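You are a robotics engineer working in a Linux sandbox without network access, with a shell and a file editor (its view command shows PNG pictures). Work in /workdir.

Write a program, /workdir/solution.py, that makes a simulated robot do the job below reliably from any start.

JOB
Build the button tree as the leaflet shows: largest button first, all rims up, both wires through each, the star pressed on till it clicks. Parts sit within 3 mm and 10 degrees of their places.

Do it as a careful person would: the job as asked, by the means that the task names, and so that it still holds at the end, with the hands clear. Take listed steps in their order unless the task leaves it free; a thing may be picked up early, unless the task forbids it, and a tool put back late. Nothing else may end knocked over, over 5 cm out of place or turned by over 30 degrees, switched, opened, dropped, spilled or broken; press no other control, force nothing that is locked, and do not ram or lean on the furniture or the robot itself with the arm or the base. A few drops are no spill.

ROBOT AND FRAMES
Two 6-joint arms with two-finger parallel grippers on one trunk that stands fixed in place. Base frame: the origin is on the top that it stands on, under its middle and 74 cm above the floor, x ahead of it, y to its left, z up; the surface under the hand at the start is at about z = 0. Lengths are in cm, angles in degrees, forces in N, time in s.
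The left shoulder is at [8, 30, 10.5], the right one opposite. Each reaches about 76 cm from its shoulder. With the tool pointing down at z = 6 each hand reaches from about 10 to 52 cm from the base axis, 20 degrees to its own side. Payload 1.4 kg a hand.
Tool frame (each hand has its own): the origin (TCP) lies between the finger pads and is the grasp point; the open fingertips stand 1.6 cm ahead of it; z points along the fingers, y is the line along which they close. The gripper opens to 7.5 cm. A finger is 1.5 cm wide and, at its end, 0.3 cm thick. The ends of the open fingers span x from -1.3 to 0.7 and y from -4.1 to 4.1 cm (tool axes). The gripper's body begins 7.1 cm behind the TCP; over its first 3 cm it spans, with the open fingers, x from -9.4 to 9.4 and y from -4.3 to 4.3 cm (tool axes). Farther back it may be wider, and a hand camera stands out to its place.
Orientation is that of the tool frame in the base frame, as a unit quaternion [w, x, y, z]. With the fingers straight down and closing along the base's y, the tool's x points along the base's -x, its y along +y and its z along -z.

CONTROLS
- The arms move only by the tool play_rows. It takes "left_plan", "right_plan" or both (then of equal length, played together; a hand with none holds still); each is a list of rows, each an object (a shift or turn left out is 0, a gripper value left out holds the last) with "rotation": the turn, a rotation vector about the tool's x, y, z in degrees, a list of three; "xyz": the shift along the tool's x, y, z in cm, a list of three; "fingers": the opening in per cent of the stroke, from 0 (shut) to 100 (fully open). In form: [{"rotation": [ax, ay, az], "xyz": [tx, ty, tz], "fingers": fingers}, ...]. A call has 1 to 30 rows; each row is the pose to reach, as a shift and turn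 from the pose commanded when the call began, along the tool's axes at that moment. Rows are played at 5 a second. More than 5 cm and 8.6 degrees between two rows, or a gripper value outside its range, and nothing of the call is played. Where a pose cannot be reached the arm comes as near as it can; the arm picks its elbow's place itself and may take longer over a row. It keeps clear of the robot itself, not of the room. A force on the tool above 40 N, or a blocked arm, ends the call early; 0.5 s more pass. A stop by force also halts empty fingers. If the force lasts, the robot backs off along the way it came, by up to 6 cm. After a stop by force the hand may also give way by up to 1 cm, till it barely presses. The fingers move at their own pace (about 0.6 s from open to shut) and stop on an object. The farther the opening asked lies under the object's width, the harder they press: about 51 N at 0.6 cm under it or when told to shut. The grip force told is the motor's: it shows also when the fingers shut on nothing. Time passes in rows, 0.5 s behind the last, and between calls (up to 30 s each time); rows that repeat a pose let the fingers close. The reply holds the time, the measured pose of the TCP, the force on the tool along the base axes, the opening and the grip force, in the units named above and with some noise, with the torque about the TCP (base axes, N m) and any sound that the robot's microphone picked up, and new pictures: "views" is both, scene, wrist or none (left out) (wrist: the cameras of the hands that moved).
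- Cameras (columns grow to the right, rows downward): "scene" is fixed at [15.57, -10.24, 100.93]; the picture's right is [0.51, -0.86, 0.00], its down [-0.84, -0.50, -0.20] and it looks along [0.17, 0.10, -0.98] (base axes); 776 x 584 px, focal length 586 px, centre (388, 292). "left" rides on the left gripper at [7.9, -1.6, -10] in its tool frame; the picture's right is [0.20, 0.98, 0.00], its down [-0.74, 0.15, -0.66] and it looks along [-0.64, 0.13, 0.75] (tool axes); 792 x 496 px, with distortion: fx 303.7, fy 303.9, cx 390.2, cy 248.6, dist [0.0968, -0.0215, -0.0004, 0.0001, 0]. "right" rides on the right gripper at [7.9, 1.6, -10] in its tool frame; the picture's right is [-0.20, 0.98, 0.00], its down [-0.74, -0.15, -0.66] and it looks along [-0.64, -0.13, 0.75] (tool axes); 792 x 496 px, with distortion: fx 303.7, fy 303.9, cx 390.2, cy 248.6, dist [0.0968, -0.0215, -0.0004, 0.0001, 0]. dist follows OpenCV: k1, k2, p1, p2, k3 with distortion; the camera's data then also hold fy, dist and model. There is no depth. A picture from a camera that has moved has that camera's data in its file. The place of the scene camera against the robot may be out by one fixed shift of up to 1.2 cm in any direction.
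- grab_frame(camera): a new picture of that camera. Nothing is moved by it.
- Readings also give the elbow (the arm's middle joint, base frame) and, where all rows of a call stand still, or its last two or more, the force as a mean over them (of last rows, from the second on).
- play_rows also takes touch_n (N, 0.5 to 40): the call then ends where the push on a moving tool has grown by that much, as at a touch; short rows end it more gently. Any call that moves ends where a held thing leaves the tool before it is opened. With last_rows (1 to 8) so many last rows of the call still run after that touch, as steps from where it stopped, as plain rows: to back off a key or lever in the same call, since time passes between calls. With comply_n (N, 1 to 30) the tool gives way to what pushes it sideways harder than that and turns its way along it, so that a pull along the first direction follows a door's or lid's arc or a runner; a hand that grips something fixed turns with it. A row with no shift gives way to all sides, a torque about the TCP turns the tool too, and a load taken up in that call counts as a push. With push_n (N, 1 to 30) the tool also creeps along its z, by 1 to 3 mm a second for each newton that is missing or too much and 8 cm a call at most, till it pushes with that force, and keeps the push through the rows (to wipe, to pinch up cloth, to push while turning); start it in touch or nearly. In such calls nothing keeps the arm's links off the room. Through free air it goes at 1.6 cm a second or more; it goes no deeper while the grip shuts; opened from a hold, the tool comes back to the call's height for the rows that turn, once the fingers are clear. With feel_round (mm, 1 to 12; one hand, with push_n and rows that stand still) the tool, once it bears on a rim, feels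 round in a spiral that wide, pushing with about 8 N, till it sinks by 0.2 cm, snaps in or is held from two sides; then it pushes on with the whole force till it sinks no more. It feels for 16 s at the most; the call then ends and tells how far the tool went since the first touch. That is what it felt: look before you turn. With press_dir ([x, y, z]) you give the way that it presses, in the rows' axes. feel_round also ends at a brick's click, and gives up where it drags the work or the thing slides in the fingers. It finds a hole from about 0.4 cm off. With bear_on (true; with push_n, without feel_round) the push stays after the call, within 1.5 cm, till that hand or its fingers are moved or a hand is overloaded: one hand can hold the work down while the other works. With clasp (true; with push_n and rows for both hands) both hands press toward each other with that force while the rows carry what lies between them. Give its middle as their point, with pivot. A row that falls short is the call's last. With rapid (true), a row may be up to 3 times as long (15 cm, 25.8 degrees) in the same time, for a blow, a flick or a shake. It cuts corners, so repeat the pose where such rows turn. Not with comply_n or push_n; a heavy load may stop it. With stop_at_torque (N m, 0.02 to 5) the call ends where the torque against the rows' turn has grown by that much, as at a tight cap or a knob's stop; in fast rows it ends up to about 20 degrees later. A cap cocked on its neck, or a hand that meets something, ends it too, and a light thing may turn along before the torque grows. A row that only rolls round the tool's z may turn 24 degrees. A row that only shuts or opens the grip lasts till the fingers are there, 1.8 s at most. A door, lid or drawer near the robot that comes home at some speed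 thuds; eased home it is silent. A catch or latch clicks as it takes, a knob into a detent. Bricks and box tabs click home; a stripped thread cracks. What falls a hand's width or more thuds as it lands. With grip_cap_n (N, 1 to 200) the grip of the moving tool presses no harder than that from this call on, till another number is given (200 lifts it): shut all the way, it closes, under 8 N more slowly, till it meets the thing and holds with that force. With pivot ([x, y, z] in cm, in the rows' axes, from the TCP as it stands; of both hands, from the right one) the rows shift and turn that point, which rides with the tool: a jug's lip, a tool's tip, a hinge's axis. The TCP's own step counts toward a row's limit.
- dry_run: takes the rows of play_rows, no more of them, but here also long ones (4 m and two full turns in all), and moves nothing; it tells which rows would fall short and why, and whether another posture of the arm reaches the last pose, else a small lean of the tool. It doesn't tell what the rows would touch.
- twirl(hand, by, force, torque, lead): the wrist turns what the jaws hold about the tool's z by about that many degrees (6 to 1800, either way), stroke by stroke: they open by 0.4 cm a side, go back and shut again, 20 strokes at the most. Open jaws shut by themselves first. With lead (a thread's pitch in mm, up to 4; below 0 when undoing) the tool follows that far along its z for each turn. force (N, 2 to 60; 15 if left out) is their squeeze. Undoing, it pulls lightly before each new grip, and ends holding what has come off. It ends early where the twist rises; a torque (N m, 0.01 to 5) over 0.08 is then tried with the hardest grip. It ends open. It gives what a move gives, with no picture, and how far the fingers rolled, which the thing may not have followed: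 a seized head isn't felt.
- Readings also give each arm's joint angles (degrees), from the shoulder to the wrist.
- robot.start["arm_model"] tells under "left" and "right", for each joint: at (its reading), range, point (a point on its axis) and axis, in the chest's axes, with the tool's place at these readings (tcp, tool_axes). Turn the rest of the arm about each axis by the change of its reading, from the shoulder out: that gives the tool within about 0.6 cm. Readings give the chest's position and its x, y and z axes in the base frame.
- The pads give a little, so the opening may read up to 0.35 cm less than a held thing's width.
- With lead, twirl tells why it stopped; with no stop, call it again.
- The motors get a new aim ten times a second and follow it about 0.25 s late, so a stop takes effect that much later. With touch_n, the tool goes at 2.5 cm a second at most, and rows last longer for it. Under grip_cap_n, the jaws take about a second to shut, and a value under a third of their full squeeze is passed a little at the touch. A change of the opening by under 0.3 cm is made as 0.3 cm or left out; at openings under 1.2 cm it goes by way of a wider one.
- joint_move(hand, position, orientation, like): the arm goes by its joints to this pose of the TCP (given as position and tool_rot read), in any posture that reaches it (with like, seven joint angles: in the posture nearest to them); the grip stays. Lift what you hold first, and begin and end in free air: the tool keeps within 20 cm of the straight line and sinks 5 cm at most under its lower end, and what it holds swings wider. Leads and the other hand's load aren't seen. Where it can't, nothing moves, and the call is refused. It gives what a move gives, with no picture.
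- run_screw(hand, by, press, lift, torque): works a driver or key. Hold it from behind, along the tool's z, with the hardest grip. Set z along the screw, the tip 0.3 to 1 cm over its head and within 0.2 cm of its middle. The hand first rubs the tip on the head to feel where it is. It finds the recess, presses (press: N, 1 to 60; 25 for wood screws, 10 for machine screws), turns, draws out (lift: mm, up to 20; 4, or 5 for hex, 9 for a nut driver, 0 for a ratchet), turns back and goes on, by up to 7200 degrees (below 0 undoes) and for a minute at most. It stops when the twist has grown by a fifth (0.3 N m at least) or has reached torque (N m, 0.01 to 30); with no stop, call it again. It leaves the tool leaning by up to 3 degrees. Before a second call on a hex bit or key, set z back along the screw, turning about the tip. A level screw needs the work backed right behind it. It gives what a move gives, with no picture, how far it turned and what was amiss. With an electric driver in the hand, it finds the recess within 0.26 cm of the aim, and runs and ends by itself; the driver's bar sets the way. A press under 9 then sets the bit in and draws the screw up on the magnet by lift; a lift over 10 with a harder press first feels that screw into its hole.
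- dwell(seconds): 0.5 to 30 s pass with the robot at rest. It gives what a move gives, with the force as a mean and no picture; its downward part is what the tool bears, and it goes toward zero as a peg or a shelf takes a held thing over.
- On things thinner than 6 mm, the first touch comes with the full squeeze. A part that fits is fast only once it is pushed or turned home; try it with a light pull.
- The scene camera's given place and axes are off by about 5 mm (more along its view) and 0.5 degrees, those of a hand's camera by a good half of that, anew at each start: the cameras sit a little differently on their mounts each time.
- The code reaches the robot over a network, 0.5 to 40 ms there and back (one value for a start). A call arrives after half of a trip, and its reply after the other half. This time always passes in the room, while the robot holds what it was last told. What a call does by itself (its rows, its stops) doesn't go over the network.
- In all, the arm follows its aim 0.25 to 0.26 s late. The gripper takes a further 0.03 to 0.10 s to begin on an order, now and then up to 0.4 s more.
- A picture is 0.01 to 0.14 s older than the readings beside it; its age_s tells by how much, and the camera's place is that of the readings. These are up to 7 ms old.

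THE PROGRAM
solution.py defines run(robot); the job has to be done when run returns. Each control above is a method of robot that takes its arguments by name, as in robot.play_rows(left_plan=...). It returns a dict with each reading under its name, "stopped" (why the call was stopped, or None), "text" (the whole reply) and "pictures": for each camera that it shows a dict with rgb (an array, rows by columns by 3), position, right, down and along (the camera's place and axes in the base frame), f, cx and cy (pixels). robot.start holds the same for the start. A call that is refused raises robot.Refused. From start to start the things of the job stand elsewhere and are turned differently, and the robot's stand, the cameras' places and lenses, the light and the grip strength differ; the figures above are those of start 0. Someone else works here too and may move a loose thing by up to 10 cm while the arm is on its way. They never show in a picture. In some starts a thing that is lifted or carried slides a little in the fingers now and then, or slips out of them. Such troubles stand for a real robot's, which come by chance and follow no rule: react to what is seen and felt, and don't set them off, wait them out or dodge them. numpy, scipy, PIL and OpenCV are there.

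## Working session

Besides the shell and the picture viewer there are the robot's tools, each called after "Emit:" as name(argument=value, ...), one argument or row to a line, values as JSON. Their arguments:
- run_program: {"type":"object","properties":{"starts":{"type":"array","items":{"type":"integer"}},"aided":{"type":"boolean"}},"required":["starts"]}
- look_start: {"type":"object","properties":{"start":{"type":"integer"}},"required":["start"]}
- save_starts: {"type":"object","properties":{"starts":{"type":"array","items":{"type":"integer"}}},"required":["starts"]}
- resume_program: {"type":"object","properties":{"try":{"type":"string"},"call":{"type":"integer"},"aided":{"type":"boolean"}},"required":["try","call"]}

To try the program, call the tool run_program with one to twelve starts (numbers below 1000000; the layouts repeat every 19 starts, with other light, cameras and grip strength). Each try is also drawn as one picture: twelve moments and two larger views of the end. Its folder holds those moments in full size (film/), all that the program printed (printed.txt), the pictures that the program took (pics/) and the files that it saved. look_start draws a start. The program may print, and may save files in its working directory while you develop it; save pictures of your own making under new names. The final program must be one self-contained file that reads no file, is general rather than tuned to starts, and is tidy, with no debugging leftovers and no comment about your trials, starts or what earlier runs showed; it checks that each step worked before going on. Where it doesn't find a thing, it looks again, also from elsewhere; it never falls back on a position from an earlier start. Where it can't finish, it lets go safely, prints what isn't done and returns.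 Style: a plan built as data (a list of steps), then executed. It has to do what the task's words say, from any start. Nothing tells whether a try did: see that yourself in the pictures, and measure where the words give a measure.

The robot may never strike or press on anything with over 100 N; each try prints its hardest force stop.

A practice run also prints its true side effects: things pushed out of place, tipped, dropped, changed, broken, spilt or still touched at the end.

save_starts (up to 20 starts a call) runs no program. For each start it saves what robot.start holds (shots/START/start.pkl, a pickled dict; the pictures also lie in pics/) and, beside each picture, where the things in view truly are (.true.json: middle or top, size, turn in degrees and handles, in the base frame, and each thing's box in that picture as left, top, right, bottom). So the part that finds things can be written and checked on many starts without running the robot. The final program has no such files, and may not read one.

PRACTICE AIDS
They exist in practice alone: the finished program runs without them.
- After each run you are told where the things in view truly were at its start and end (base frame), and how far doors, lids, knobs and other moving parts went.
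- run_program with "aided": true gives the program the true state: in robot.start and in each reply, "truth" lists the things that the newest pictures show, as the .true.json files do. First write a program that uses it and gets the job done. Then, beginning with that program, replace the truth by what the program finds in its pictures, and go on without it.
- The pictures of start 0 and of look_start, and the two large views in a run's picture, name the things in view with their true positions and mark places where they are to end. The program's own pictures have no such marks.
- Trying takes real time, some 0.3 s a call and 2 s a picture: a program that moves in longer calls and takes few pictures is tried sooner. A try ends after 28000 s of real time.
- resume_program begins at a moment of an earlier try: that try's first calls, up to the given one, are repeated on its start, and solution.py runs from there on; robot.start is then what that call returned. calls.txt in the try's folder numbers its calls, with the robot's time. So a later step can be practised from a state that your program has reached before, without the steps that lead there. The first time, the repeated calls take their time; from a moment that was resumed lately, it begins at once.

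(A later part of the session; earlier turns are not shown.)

```bash
cd /workdir/dev && wc -l p1.py p2.py p3.py p4.py hook.py h2.py x_drop.py && cat p4.py
```

```text
  128 p1.py
  542 p2.py
  277 p3.py
  586 p4.py
   28 hook.py
   59 h2.py
   14 x_drop.py
 1634 total


# ------------------------------------------------------- looking for things

# Places on the table that the hands' cameras look at, for the left arm; the right arm's are mirrored.
SURVEY = [(28, 0), (20, 18), (40, 22), (22, -4), (42, 0), (32, 6)]
SEARCH = [(10, 8), (30, 0), (47, 5), (30, 20), (47, 28), (14, 20), (32, 40), (15, 45), (0, 16)]


class Lookout(Bench):
    """Keeps track of where the things are."""

    def __init__(self, robot):
        super().__init__(robot)
        self.stand_views = []

    def view_of(self, arm, spot, earlier=(), height=0.0):
        """A picture of a place on the table, from a posture unlike the earlier ones, or None."""
        self.park(self.other(arm))
        points = np.r_[spot[:2], 0] + np.array([[7, 0, 0], [-7, 0, 0], [0, 7, 0], [0, -7, 0], [0, 0, height]])
        options = self.viewpoints(arm, points, (24, 40), (30, 70), 4.5)
        if not len(options):
            return None
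        earlier = [view.q for view in earlier if view.arm is arm]
        merit = length(options[:, None] - earlier).min(1) if earlier else -length(options - arm.q)
        self.go(arm, options[merit.argmax()], STROKE)
        return arm.look()

    def notice(self, view):
        """Takes over the places of the things in a view, unless they are known from a nearer one."""
        self.notice_stand(view)
        seen = {part: twin for part in self.lying() if (twin := spot(view, part, 0.3, self.depth + 9 if part.fallen else 58))}
        for part, twin in seen.items():
            # A button of the wrong size fits only above or below the table.
            if any(length(rival.centre[:2] - twin.centre[:2]) < 0.8 + abs(rival.lift - twin.lift)
                   and abs(rival.lift) < abs(twin.lift) and rival.solids[0].colour[0] - twin.solids[0].colour[0] in range(-60, 60)
                   for rival in seen.values()):
                continue
            if part.pose is not None and length(part.centre - twin.centre) < 1 and twin.distance > max(part.distance, 22):
                continue
            for rival in self.lying():
                if rival.pose is not None and twin.level and length(rival.centre - twin.centre) < 2:
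                    rival.pose = None
            if isinstance(part, Button):
                face_holes(view, twin)
            part.pose, part.distance = shift(-Z * twin.lift * twin.level) @ twin.pose, twin.distance
            if twin.distance < 35:
                self.depth = max(self.depth, part.centre[0])

    def notice_stand(self, view):
        twin = spot(view, self.stand)
        if twin:
            if self.stand.pose is None or length(twin.centre - self.stand.centre) > 1.5:
                self.stand.pose, self.stand_views = shift(twin.centre * [1, 1, 0]), []
            if len(self.stand_views) < 12:
                self.stand_views.append(view)
            self.depth = max(self.depth, twin.centre[0])

    def survey(self):
        """Looks over the table with both hands, learns the arms' errors and finds the things."""
        views = []
        for _ in range(2):
            for arm in self.arms:
                for x, y in SURVEY:
                    views += filter(None, [self.view_of(arm, (x, y * np.sign(arm.base[1])), views)])
                learn_mount(arm, [view for view in views if view.arm is arm])
            shared, tally = learn_offsets(views, self.stand, self.loose[:-1])
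            agreeing = (share(tally) > 0.45).sum(1)
            if all(sum(n > 1 for n, view in zip(agreeing, views) if view.arm is arm) >= 4 for arm in self.arms):
                break
        else:
            raise Trouble("the cameras' views do not agree")
        self.depth = max([self.depth] + [thing.centre[0] for thing in shared])
        for view in views:
            self.notice(view)

    def search(self, thing):
        """Looks about for a thing whose place is not known, first round where it was last."""
        spots = [(arm, np.array([x, y * np.sign(arm.base[1]), 0])) for x, y in SEARCH for arm in self.arms]
        if thing.lost_at is not None:
            near = thing.lost_at * [1, 1, 0]
            arms = sorted(self.arms, key=lambda arm: abs(length(near - arm.base) - 32))
            close = [near] + [self.stand.centre] * 2 * (thing.fallen and length(self.stand.centre - near) < 20)
            spots = [(arm, middle) for middle in close for arm in arms] + sorted(spots, key=lambda spot: length(spot[1] - near))
        views = []
        for arm, middle in spots * 2:
            if thing.pose is None and not arm.load and (view := self.view_of(arm, middle, views)):
                views.append(view)
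                self.notice(view)
        if thing.pose is None:
            raise Trouble(f"the {thing.name} is not to be seen")

    def pin_stand(self):
        """Finds the stand and the line of its wires, which takes views from several sides."""
        stand = self.stand
        self.search(stand)
        for arm in [arm for arm in self.arms for _ in range(2) if not arm.load] * 3:
            if len(self.stand_views) < 4 and (view := self.view_of(arm, stand.centre, self.stand_views, WIRE_TOP)):
                self.notice_stand(view)
        views = self.stand_views
        if len(views) < 2:
            raise stand.lost()
        fit(views, {stand: [1, 1, 0, 0, 0, 0]}, reaches=(8, 5, 3), play=0.2)
        face_wires(views, stand)
        fit(views, {stand: [1, 1, 0, 0, 0, 3]}, reaches=(3, 2), play=0.1)


# ---------------------------------------------------------------- planning

Grasp = namedtuple("Grasp", "cost arm tool hold")
HOVER = 4.5  # how far from a part a hand stops to look
ABOVE = 4.0  # how far over the wires a part is brought


def opening(part, hold):
    return np.minimum(part.span(hold) + 1.8, STROKE)


def pads(part, hold):
    """Where the two fingertips touch the part, in its axes."""
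    return apply(inv(hold), part.span(hold)[..., None, None] * np.array([Y, -Y]) / 2 + Z * (TIP - 0.3))


def raised(pose, *heights):
    """The pose(s) at several heights, along a new last axis."""
    return shift(np.outer(heights, Z)) @ pose[..., None, :, :]


def strain(spare, room):
    """The cost of a posture with so many degrees to spare and so much room."""
    cost = (7 / np.maximum(spare, 0.1)) ** 2 + (1.2 / np.maximum(room - 1, 0.1)) ** 2
    return np.where((spare > 2.5) & (room > 1.5), cost, np.inf)


class Planner(Lookout):
    """Chooses hands, grasps and postures."""

    def __init__(self, robot):
        super().__init__(robot)
        self.failed = []  # tool poses with which a part could not be taken

    def effort(self, arm, tools, width, wanted, without):
        """The cost of each column of tool poses; infinite if it is out of reach, too tight or not wanted."""
        q, other = inverse(arm.base, tools), self.other(arm)
        spare, room = arm.slack(q).min(1), np.zeros(len(q))
        wanted = wanted & (spare > 2.5)
        if wanted.any():
            widths = np.broadcast_to(width, len(q))[wanted, None]
            room[wanted] = self.clearance(arm, q[wanted], widths, [other.balls(other.rest)], without, 1.0).min(1)
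        return strain(spare, room)

    def table_effort(self, arm, part, tools, hold, wanted=True):
        return self.effort(arm, raised(tools, 0, HOVER), opening(part, hold), wanted, [part])

    def seats(self):
        return self.stand.pose @ shift(Z * self.stand.top) @ turn(Z, [0, 180])

    def column(self, tools):
        """The tool pose(s) at the seat, at the wires' ends and over them."""
        rise = WIRE_TOP - self.stand.top
        return raised(tools, 0, rise, rise + ABOVE)

    def tree_effort(self, arm, part, holds, wanted=True):
        """The cost of threading with each hold, for the two ways round in which the part fits."""
        return np.array([self.effort(arm, self.column(seat @ inv(holds)), opening(part, holds), wanted, [part, self.stand])
                         for seat in self.seats()])

    def onward_effort(self, arm, part, holds, wanted=True):
        """The cost of getting a held part to the tree: at once, or by way of the other hand."""
        effort = self.tree_effort(arm, part, holds, wanted & from_above(holds)).min(0)
        if part.passable(holds).any():
            next_holds, costs = part.top_holds()
            effort[part.passable(holds)] = (costs + self.tree_effort(self.other(arm), part, next_holds).min(0)).min(initial=20)
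        return effort

    def best_grasp(self, part, pose, near=None):
        """The cheapest grasp for a part that lies at pose; one that leads no further costs 30 more."""
        tools, holds, costs = part.at(pose).grasps()
        for tool in self.failed:
            costs = costs + 12 * (length(place(tools) - place(tool)) < 3) * (length(rotvec(inv(tool) @ tools)) < 20)
        grasps = []
        for arm in self.arms:
            total = costs + self.table_effort(arm, part, tools, holds, costs < np.inf)
            total += np.minimum(self.onward_effort(arm, part, holds, total < np.inf), 30)
            if near:
                total += 3 * (arm is not near.arm) + np.minimum(length(rotvec(inv(near.tool) @ tools)) / 10, 2)
            grasps.append(Grasp(total.min(), arm, tools[total.argmin()], holds[total.argmin()]))
        return min(grasps, key=lambda grasp: grasp.cost)

    def resting_place(self, arm):
        """A free place on the table where the held part can be put down and taken up again in a better way."""
        part = arm.load
        spots = RNG.uniform([12, -34, 0], [self.depth - 2, 34, 0], (3000, 3))
        for x, y, radius, top in FIXED_POSTS + self.posts():
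            spots = spots[length(spots[:, :2] - [x, y]) > radius + part.radius + min(2 + top / 2, 7)]
        rest = np.eye(4) if from_above(arm.hold) else shift(-part.at(arm.found).centre * [1, 1, 0]) @ arm.found
        poses = shift(spots[:400]) @ turn(Z, RNG.uniform(0, 360, len(spots[:400]))) @ rest
        costs = self.table_effort(arm, part, poses @ inv(arm.hold), arm.hold) + length(place(poses) - place(arm.pose)) / 20
        options = RNG.permutation(np.flatnonzero(costs < np.inf))[:25]
        if not len(options):
            raise Trouble(f"there is no place to put the {part.name} down")
        return poses[min(options, key=lambda k: costs[k] + self.best_grasp(part, poses[k]).cost)]

    def meeting(self, giver, count=40000):
        """The giver's tool pose and the other hand's grasp for passing a part from hand to hand."""
        part, taker = giver.load, self.other(giver)
        holds, costs = part.top_holds()
        costs = costs + np.minimum(self.tree_effort(taker, part, holds).min(0), 30)
        pick = RNG.integers(len(holds), size=count)
        poses = shift(RNG.uniform([14, -22, 10], [self.depth, 22, 28], (count, 3)))
        poses[:, :3, :3] = Rotation.random(count, RNG).as_matrix()
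        steps = shift(np.outer([0, -HOVER - 1], Z))
        giving, taking = (inverse(arm.base, (poses @ inv(hold))[:, None] @ steps)
                          for arm, hold in ((giver, giver.hold), (taker, holds[pick])))
        spare = np.minimum(giver.slack(giving), taker.slack(taking)).min(1)
        good = np.flatnonzero(spare > 8)[:1500]
        giving, taking, poses, pick = giving[good], taking[good], poses[good], pick[good]
        widths = opening(part, giver.hold), opening(part, holds[pick])
        room = np.minimum(self.clearance(giver, giving, widths[0], []), self.clearance(taker, taking, widths[1][:, None], [])).min(1)
        apart = np.minimum(gap(giver.balls(giving[:, 0], None, 0.01), taker.balls(taking[:, 0], widths[1])),
                           gap(giver.balls(giving[:, 0], widths[0], 0.01), taker.balls(taking[:, 0], part.span(holds[pick]))))
        between = length(pads(part, holds[pick])[:, :, None] - pads(part, giver.hold)).min((1, 2))
        aside = length(place(poses)[:, :2] - self.stand.centre[:2])
        total = (costs[pick] + strain(spare[good] / 2, room - 1.5) + strain(90, 1.3 + 2 * apart) + strain(90, between)
                 + place(poses)[:, 2] / 10 + np.maximum(14 - aside, 0) / 3)
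        if not (total < np.inf).any():
            raise Trouble(f"the hands cannot pass the {part.name} to each other")
        best = total.argmin()
        self.dbg = total[best], spare[good][best], room[best], apart[best], len(good), (total < np.inf).sum()
        return giving[best, 0], Grasp(total[best], taker, poses[best] @ inv(holds[pick[best]]), holds[pick[best]])

    def watch_post(self, arm, column):
        """Joint angles from which the other hand sees the wires' ends and the held part from the side."""
        part, watcher, tips = arm.load, self.other(arm), self.stand.centre + Z * WIRE_TOP
        points = tips + np.array([[0, 0, 5], [0, 0, -7], [3, 0, 0], [-3, 0, 0], [0, 3, 0], [0, -3, 0]])
        others = [arm.balls(q, opening(part, arm.hold)) for q in inverse(arm.base, column)]
        options = self.viewpoints(watcher, points, (18, 48), (-5, 40), 3.5, others=others)
        if not len(options):
            raise Trouble(f"the {watcher.side} hand cannot watch the wires")
        eyes = place(forward(watcher.base, options) @ watcher.mount)
        along = unit((tips - place(column[1] @ arm.mount)) * [1, 1, 0])
        across = length(np.cross(unit(eyes - tips), along))
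        cost = length(eyes - tips) / np.maximum(across, 0.1) ** 2 + 0.5 * np.abs(eyes[:, 2] - WIRE_TOP - 4)
        edge = part.solids[0].corners[:, 0].max() * along
        shown = tips + np.array([edge + Z * 0.4, -edge + Z * 0.4, 0.6 * along - Z * 0.3, -0.6 * along - Z * 0.3, -Z])
        fingers = hand_things(column[1], part.span(arm.hold))
        return options[min(np.argsort(cost)[:60], key=lambda k: cost[k] - 8 * in_sight(eyes[k], shown, fingers, 0.2).sum())]


# ----------------------------------------------------------------- the job

LENIENCE = 0.4
GUESSES = (0, 0.15, -0.15, 0.3, -0.3)  # after a miss, the holes are sought along the hand's line of sight


class Builder(Planner):
    """Takes, passes, threads and presses the parts."""

    def __init__(self, robot):
        super().__init__(robot)
        self.offered = None  # the part that has last been over the wires

    def holder(self):
        return next((arm for arm in self.arms if arm.load), None)

    def close_in(self, grasp, part, back, around=()):
        """Brings the open fingers round a part, against the direction back, and shuts them."""
        arm, tool = grasp.arm, grasp.tool
        arm.way_out = place(tool) + back * HOVER
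        for distance, reaches in ((1.8, (36, 16, 6, 3, 2) if around else (16, 6, 3, 2)), (0, (10, 6, 3, 2))):
            view, before = arm.look(), part.centre
            if share(fit([view], {part: [reaches[0] / 30] * 3 + [0] * 3}, around, reaches)) < 0.35:
                raise Trouble(f"the {part.name} is not before the fingers")
            tool = shift(part.centre - before) @ tool
            spin = rotvec(tool @ inv(arm.pose)) * bool(distance)
            arm.move(place(tool) + back * distance - place(arm.pose), spin, speed=2.5, trim=(1, 1, 0.5), within=0.08)
        arm.grip(0)
        arm.load, arm.hold, arm.found = part, grasp.hold, part.pose
        if not arm.holds():
            arm.load = None
            part.fallen = True
            arm.grip(opening(part, grasp.hold))
            raise Trouble(f"the fingers do not shut squarely on the {part.name}")

    def take(self, part):
        """Picks a part off the table."""
        grasp = None
        for _ in range(5):
            self.search(part)
            grasp = self.best_grasp(part, part.pose, grasp)
            if grasp.cost == np.inf:
                raise part.lost("lies where no hand can take it")
            arm, hover = grasp.arm, shift(Z * HOVER) @ grasp.tool
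            off = inv(hover) @ arm.pose
            if part.distance < 22 and length(place(off)) < 1.5 and length(rotvec(off)) < 8:
                break
            self.park(self.other(arm))
            self.failed.append(grasp.tool)
            self.go(arm, inverse(arm.base, hover), opening(part, grasp.hold))
            self.failed.pop()
            part.lost()
            self.notice(arm.look())
            self.pin_stand()
        else:
            raise Trouble(f"the {part.name} does not stay in sight")
        self.failed.append(grasp.tool)
        part.distance = np.inf
        self.close_in(grasp, part, Z)
        self.failed.pop()
        arm.leave()

    def feel_load(self, arm, view, around=()):
        """Measures how the part sits in the fingers; returns whether it shows there."""
        part = arm.load
        part.pose = view.tool @ arm.hold
        seen = share(fit([view], {part: part.held_doubt}, around, (20, 10, 5, 3)))[0, 0]
        if isinstance(part, Button):
            face_holes(view, part)
            seen = share(fit([view], {part: part.held_doubt}, around, (3, 2)))[0, 0]
        self.seen = seen
        if seen > 0.35:
            arm.hold = inv(view.tool) @ part.pose
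        return seen > 0.35

    def inspect(self, arm):
        """Measures how the part sits in the fingers and which way up it is; returns whether it shows there."""
        part, view = arm.load, arm.look()
        shows = self.feel_load(arm, view)
        if shows and isinstance(part, Button) and from_above(arm.hold):
            part.reliefs[0] = rim_relief(view, part)
            if part.reliefs[0] < part.reliefs[1]:
                arm.hold, arm.found = arm.hold @ part.over, arm.found @ part.over
        return shows

    def put_aside(self, arm, drop=0.05):
        """Puts the held part down on a free place."""
        part, goal = arm.load, self.resting_place(arm)
        tool = shift(Z * drop) @ goal @ inv(arm.hold)
        self.go(arm, inverse(arm.base, shift(Z * HOVER) @ tool))
        arm.way_out = place(arm.pose)
        arm.move_to(shift(Z * 1.5) @ tool, within=0.1)
        arm.move(place(tool) - place(arm.pose), speed=2, trim=(1, 1, 0.3), within=0.1)
        arm.load, part.pose, part.distance = None, goal, np.inf
        arm.grip(opening(part, arm.hold))
        arm.leave()

    def hand_over(self, giver):
        """Passes the held part to the other hand, which takes it from above."""
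        part = giver.load
        giving, (cost, taker, tool, hold) = self.meeting(giver)
        self.park(taker)
        self.go(giver, giving)
        if not self.feel_load(giver, giver.look()):
            raise Trouble(f"the {part.name} has shifted in the fingers")
        tool = part.pose @ inv(hold)
        self.go(taker, inverse(taker.base, tool @ shift(-Z * (HOVER + 1))), opening(part, hold))
        self.close_in(Grasp(cost, taker, tool, hold), part, -tool[:3, 2], giver.things())
        giver.load, giver.way_out, taker.way_out = None, place(giver.pose @ shift(-Z * (HOVER + 1))), None
        part.reliefs = part.reliefs[::-1]
        giver.grip(opening(part, giver.hold))
        giver.leave()

    def fetch(self, part):
        """Gets the part into a hand, in a hold with which it can be threaded."""
        for _ in range(10):
            self.pin_stand()
            arm = self.holder()
            if arm is None:
                self.take(part)
            elif not self.inspect(arm):
                part.fall()
                self.put_aside(arm, 0.5)
            elif part.passable(arm.hold):
                self.hand_over(arm)
            elif self.onward_effort(arm, part, arm.hold[None])[0] == np.inf:
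                self.put_aside(arm)
            else:
                return
        raise Trouble(f"no hand gets a good hold on the {part.name}")

    def find_stand(self, view, reaches, around=()):
        """Makes sure that the stand shows where it is expected, and brings its place up to date."""
        view.lenience = LENIENCE
        if share(fit([view], {self.stand: [0.5, 0.5, 0, 0, 0, 0]}, around, reaches, 0.2)) < 0.4:
            raise self.stand.lost()

    def approach(self, part):
        """Sets the free hand to watch, and brings the held part over the wires."""
        arm = self.holder()
        watcher, seat = self.other(arm), self.seats()[self.tree_effort(arm, part, arm.hold[None]).argmin()]
        column = self.column(seat @ inv(arm.hold))
        post = self.watch_post(arm, column)
        self.go(watcher, post, STROKE)
        self.find_stand(watcher.look(), (16, 8, 4, 2), arm.things())
        self.go(arm, inverse(arm.base, column[2]))
        self.go(watcher, post, STROKE)
        self.offered, arm.way_out = part, place(column[2])
        arm.move_to(shift(Z * 2) @ column[1], within=0.1)

    def measure(self, arm, earlier=()):
        """The held part's way to the wires' ends as a shift and a turn, and both hands' views that tell it."""
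        part, stand, hands = arm.load, self.stand, arm.things()
        own, side = views = arm.look(), self.other(arm).look()
        for view, before in zip(views, earlier):
            view.play = before.play
        if not self.feel_load(arm, own, [stand]):
            raise Trouble(f"the {part.name} has shifted in the fingers")
        reaches = (6, 3) if earlier else (16, 8, 4)
        self.find_stand(side, reaches, [part, *hands])
        fit([own], {stand: np.zeros(6)}, [part], (12, 6, 3), 0.3)
        part.pose = own.tool @ arm.hold
        tally = fit(views, {part: part.held_doubt, stand: [0.3, 0.3, 0, 0, 0, 2]}, hands, reaches + (2,), 0.2)
        self.debug = own, side, tally
        if share(tally.sum(0)).min() < 0.4:
            raise Trouble(f"the {part.name} and the wires do not show clearly")
        arm.hold = inv(own.tool) @ part.pose
        goal = min(self.seats(), key=lambda seat: length(rotvec(seat @ inv(part.pose))))
        return stand.centre + Z * WIRE_TOP - place(part.pose), rotvec(goal @ inv(part.pose)), views

    def shift_load(self, arm, step, spin=np.zeros(3), **how):
        arm.move(step, spin, place(arm.pose @ arm.hold), **how)

    def line_up(self, arm, guess, views):
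        """Steers the holes to just over the wires' ends; returns the way that is left and the last views."""
        for tries in range(12):
            way, spin, views = self.measure(arm, views)
            self.trace(arm, way, spin)
            way = way + guess * unit((self.stand.centre - place(views[0].pose)) * [1, 1, 0])
            gap, aside, askew = -way[2], length(way[:2]), length(spin)
            if gap < 0.6 and (askew > 4 + tries / 3 or aside > 0.4 or gap < 0.05):
                self.shift_load(arm, Z * (1.1 - gap), within=1)
            elif gap < 0.5 and aside < 0.06 + tries / 200:
                return way, views
            else:
                height = 0.9 if gap > 1.4 or askew > 4 + tries / 3 else 0.3 if gap > 0.5 else max(gap - 0.05, 0.2)
                self.shift_load(arm, way + Z * height, spin * (gap > 0.6 and askew > 1.5), speed=1.5, trim=(1, 1, 0.5), within=0.03)
        raise Trouble(f"the {arm.load.name} does not come to rest over the wires")

    def thread(self, part):
        """Lines the part up and lowers it gently till the wires are in its holes; backs off where they are not."""
        arm, views = self.holder(), ()
        for guess in GUESSES:
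            way, views = self.line_up(arm, guess, views)
            tips, unloaded = place(arm.pose @ arm.hold) + way, arm.force[2]
            for _ in range(6):
                way = tips - place(arm.pose @ arm.hold)
                self.shift_load(arm, np.r_[way[:2], -0.22], trim=(1, 1, 0), within=0.1)
                self.trace(arm)
                if arm.force[2] > max(unloaded, 0) + 4.5 or (arm.pose @ arm.hold)[2, 3] < tips[2] - 0.45:
                    break
            way, spin, views = self.measure(arm, views)
            self.trace(arm, way, spin)
            if way[2] > 0.33 and length(way[:2]) < 0.3:
                self.sunk = way[2]
                return
            self.shift_load(arm, Z * (way[2] + 1), within=1)
        raise Trouble(f"the {part.name} does not go onto the wires")

    def lower(self, part):
        """Slides the threaded part straight down to just over its seat."""
        arm = self.holder()
        start, depth = place(arm.pose @ arm.hold), WIRE_TOP - self.sunk - self.stand.top - 0.12
        for down in np.linspace(0, depth, int(depth / 1.2) + 2)[1:]:
            self.shift_load(arm, start - Z * down - place(arm.pose @ arm.hold), speed=2, trim=(1, 1, 0), within=0.06)
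        self.trace(arm)

    def press(self, part):
        """Presses the star down, harder and harder, till it clicks."""
        arm = self.holder()
        point, aim = place(arm.pose @ arm.hold), arm.aim
        for _ in range(30):
            if self.clicked() or arm.force[2] > 33:
                break
            arm.push(-2.5 * Z, point)
            arm.settle(arm.hold, point, (1, 1, 0), 0.06)
            self.trace(arm)
        arm.play(sweep(arm.aim, aim, 1.0))
        if not self.clicked():
            raise Trouble("the star does not click")

    def clicked(self):
        return any("snap" in sound or "click" in sound for arm in self.arms for sound in arm.heard)

    def let_go(self, part):
        """Opens the fingers round a part on the tree and lifts the hand clear."""
        arm = self.holder()
        arm.load, part.pose = None, self.seats()[0]
        arm.grip(opening(part, arm.hold))
        arm.leave()

    def is_seated(self, part, views):
        """Whether the part shows on its seat."""
        seat = self.seats()[0]
        twin, hands = part.at(seat), [thing for arm in self.arms for thing in arm.things()]
        for view in views:
            view.lenience = LENIENCE / 2
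            fit([view], {self.stand: np.zeros(6)}, [twin, *hands], (16, 8, 4, 2), 0.3)
        tally = fit(views, {twin: [0.05, 0.05, 0.15, 1, 1, 0], self.stand: [0.2, 0.2, 0, 0, 0, 0]}, hands, (4, 3, 2), 0.2)
        self.debug = views, twin, tally
        return share(tally.sum(0)).min() > 0.45 and abs(twin.pose[2, 3] - seat[2, 3]) < 0.25

    def check(self, part):
        if not self.is_seated(part, [arm.look() for arm in self.arms]):
            part.fall()
            raise part.lost("is not on its seat")
        self.count(part)

    def count(self, part):
        self.loose.remove(part)
        self.stand.stack(part)
        self.stand_views = self.stand_views[:4]

    def recover(self):
        """After a failed step: finds out what the hands still hold, and gets them out of tight places."""
        for arm in self.arms:
            part = arm.load
            if part:
                part.pose = arm.pose @ arm.hold
                off = place(part.pose) - Z * WIRE_TOP - (self.stand.lost_at if self.stand.pose is None else self.stand.centre)
                if not arm.holds() or (length(off[:2]) < 0.5 and off[2] < -0.4):
                    arm.load = None
                    part.fall()
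                    part.lost()
                    arm.grip(opening(part, arm.hold))
            arm.leave()
        part, self.offered = self.offered, None
        if part in self.lying():
            self.pin_stand()
            views = [self.view_of(arm, self.stand.centre, (), self.stand.height + 4) for arm in self.arms]
            for arm in self.arms:
                self.park(arm)
            if self.is_seated(part, list(filter(None, views))):
                self.count(part)

    def give_up(self):
        """Puts down what is held and moves the hands clear, as far as that can be done."""
        for action in (self.recover, lambda: self.holder() and self.put_aside(self.holder(), 0.3), self.clear):
            with suppress(Trouble, self.robot.Refused):
                action()

    def clear(self):
        for arm in self.arms:
            self.park(arm)

    def trace(self, *a):
        pass


Step = namedtuple("Step", "title part actions")
TRIES = 10


def make_plan(builder):
    *buttons, star = builder.loose
    onto_wires = [builder.fetch, builder.approach, builder.thread, builder.lower]
    release = [builder.let_go, builder.check]
    return ([Step("look over the table", None, [builder.survey])]
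            + [Step(f"thread the {button.name}", button, onto_wires + release) for button in buttons]
            + [Step("press the star on", star, onto_wires + [builder.press] + release),
               Step("move the hands clear", None, [builder.clear])])


def carry_out(builder, step):
    """Runs a step's actions in order, and starts them again after a trouble; returns whether the step is done."""
    for attempt in range(TRIES):
        try:
            if attempt:
                builder.recover()
            if step.part is None or step.part in builder.loose:
                for action in step.actions:
                    action(*filter(None, [step.part]))
            return True
        except (Trouble, builder.robot.Refused) as trouble:
            print(f"{step.title}: {trouble}")
    return False


def run(robot):
    builder = Builder(robot)
    plan = make_plan(builder)
    for number, step in enumerate(plan):
        if not carry_out(builder, step):
            builder.give_up()
            print("Not done: " + "; ".join(step.title for step in plan[number:]))
            return
    print("The button tree is built.")
```

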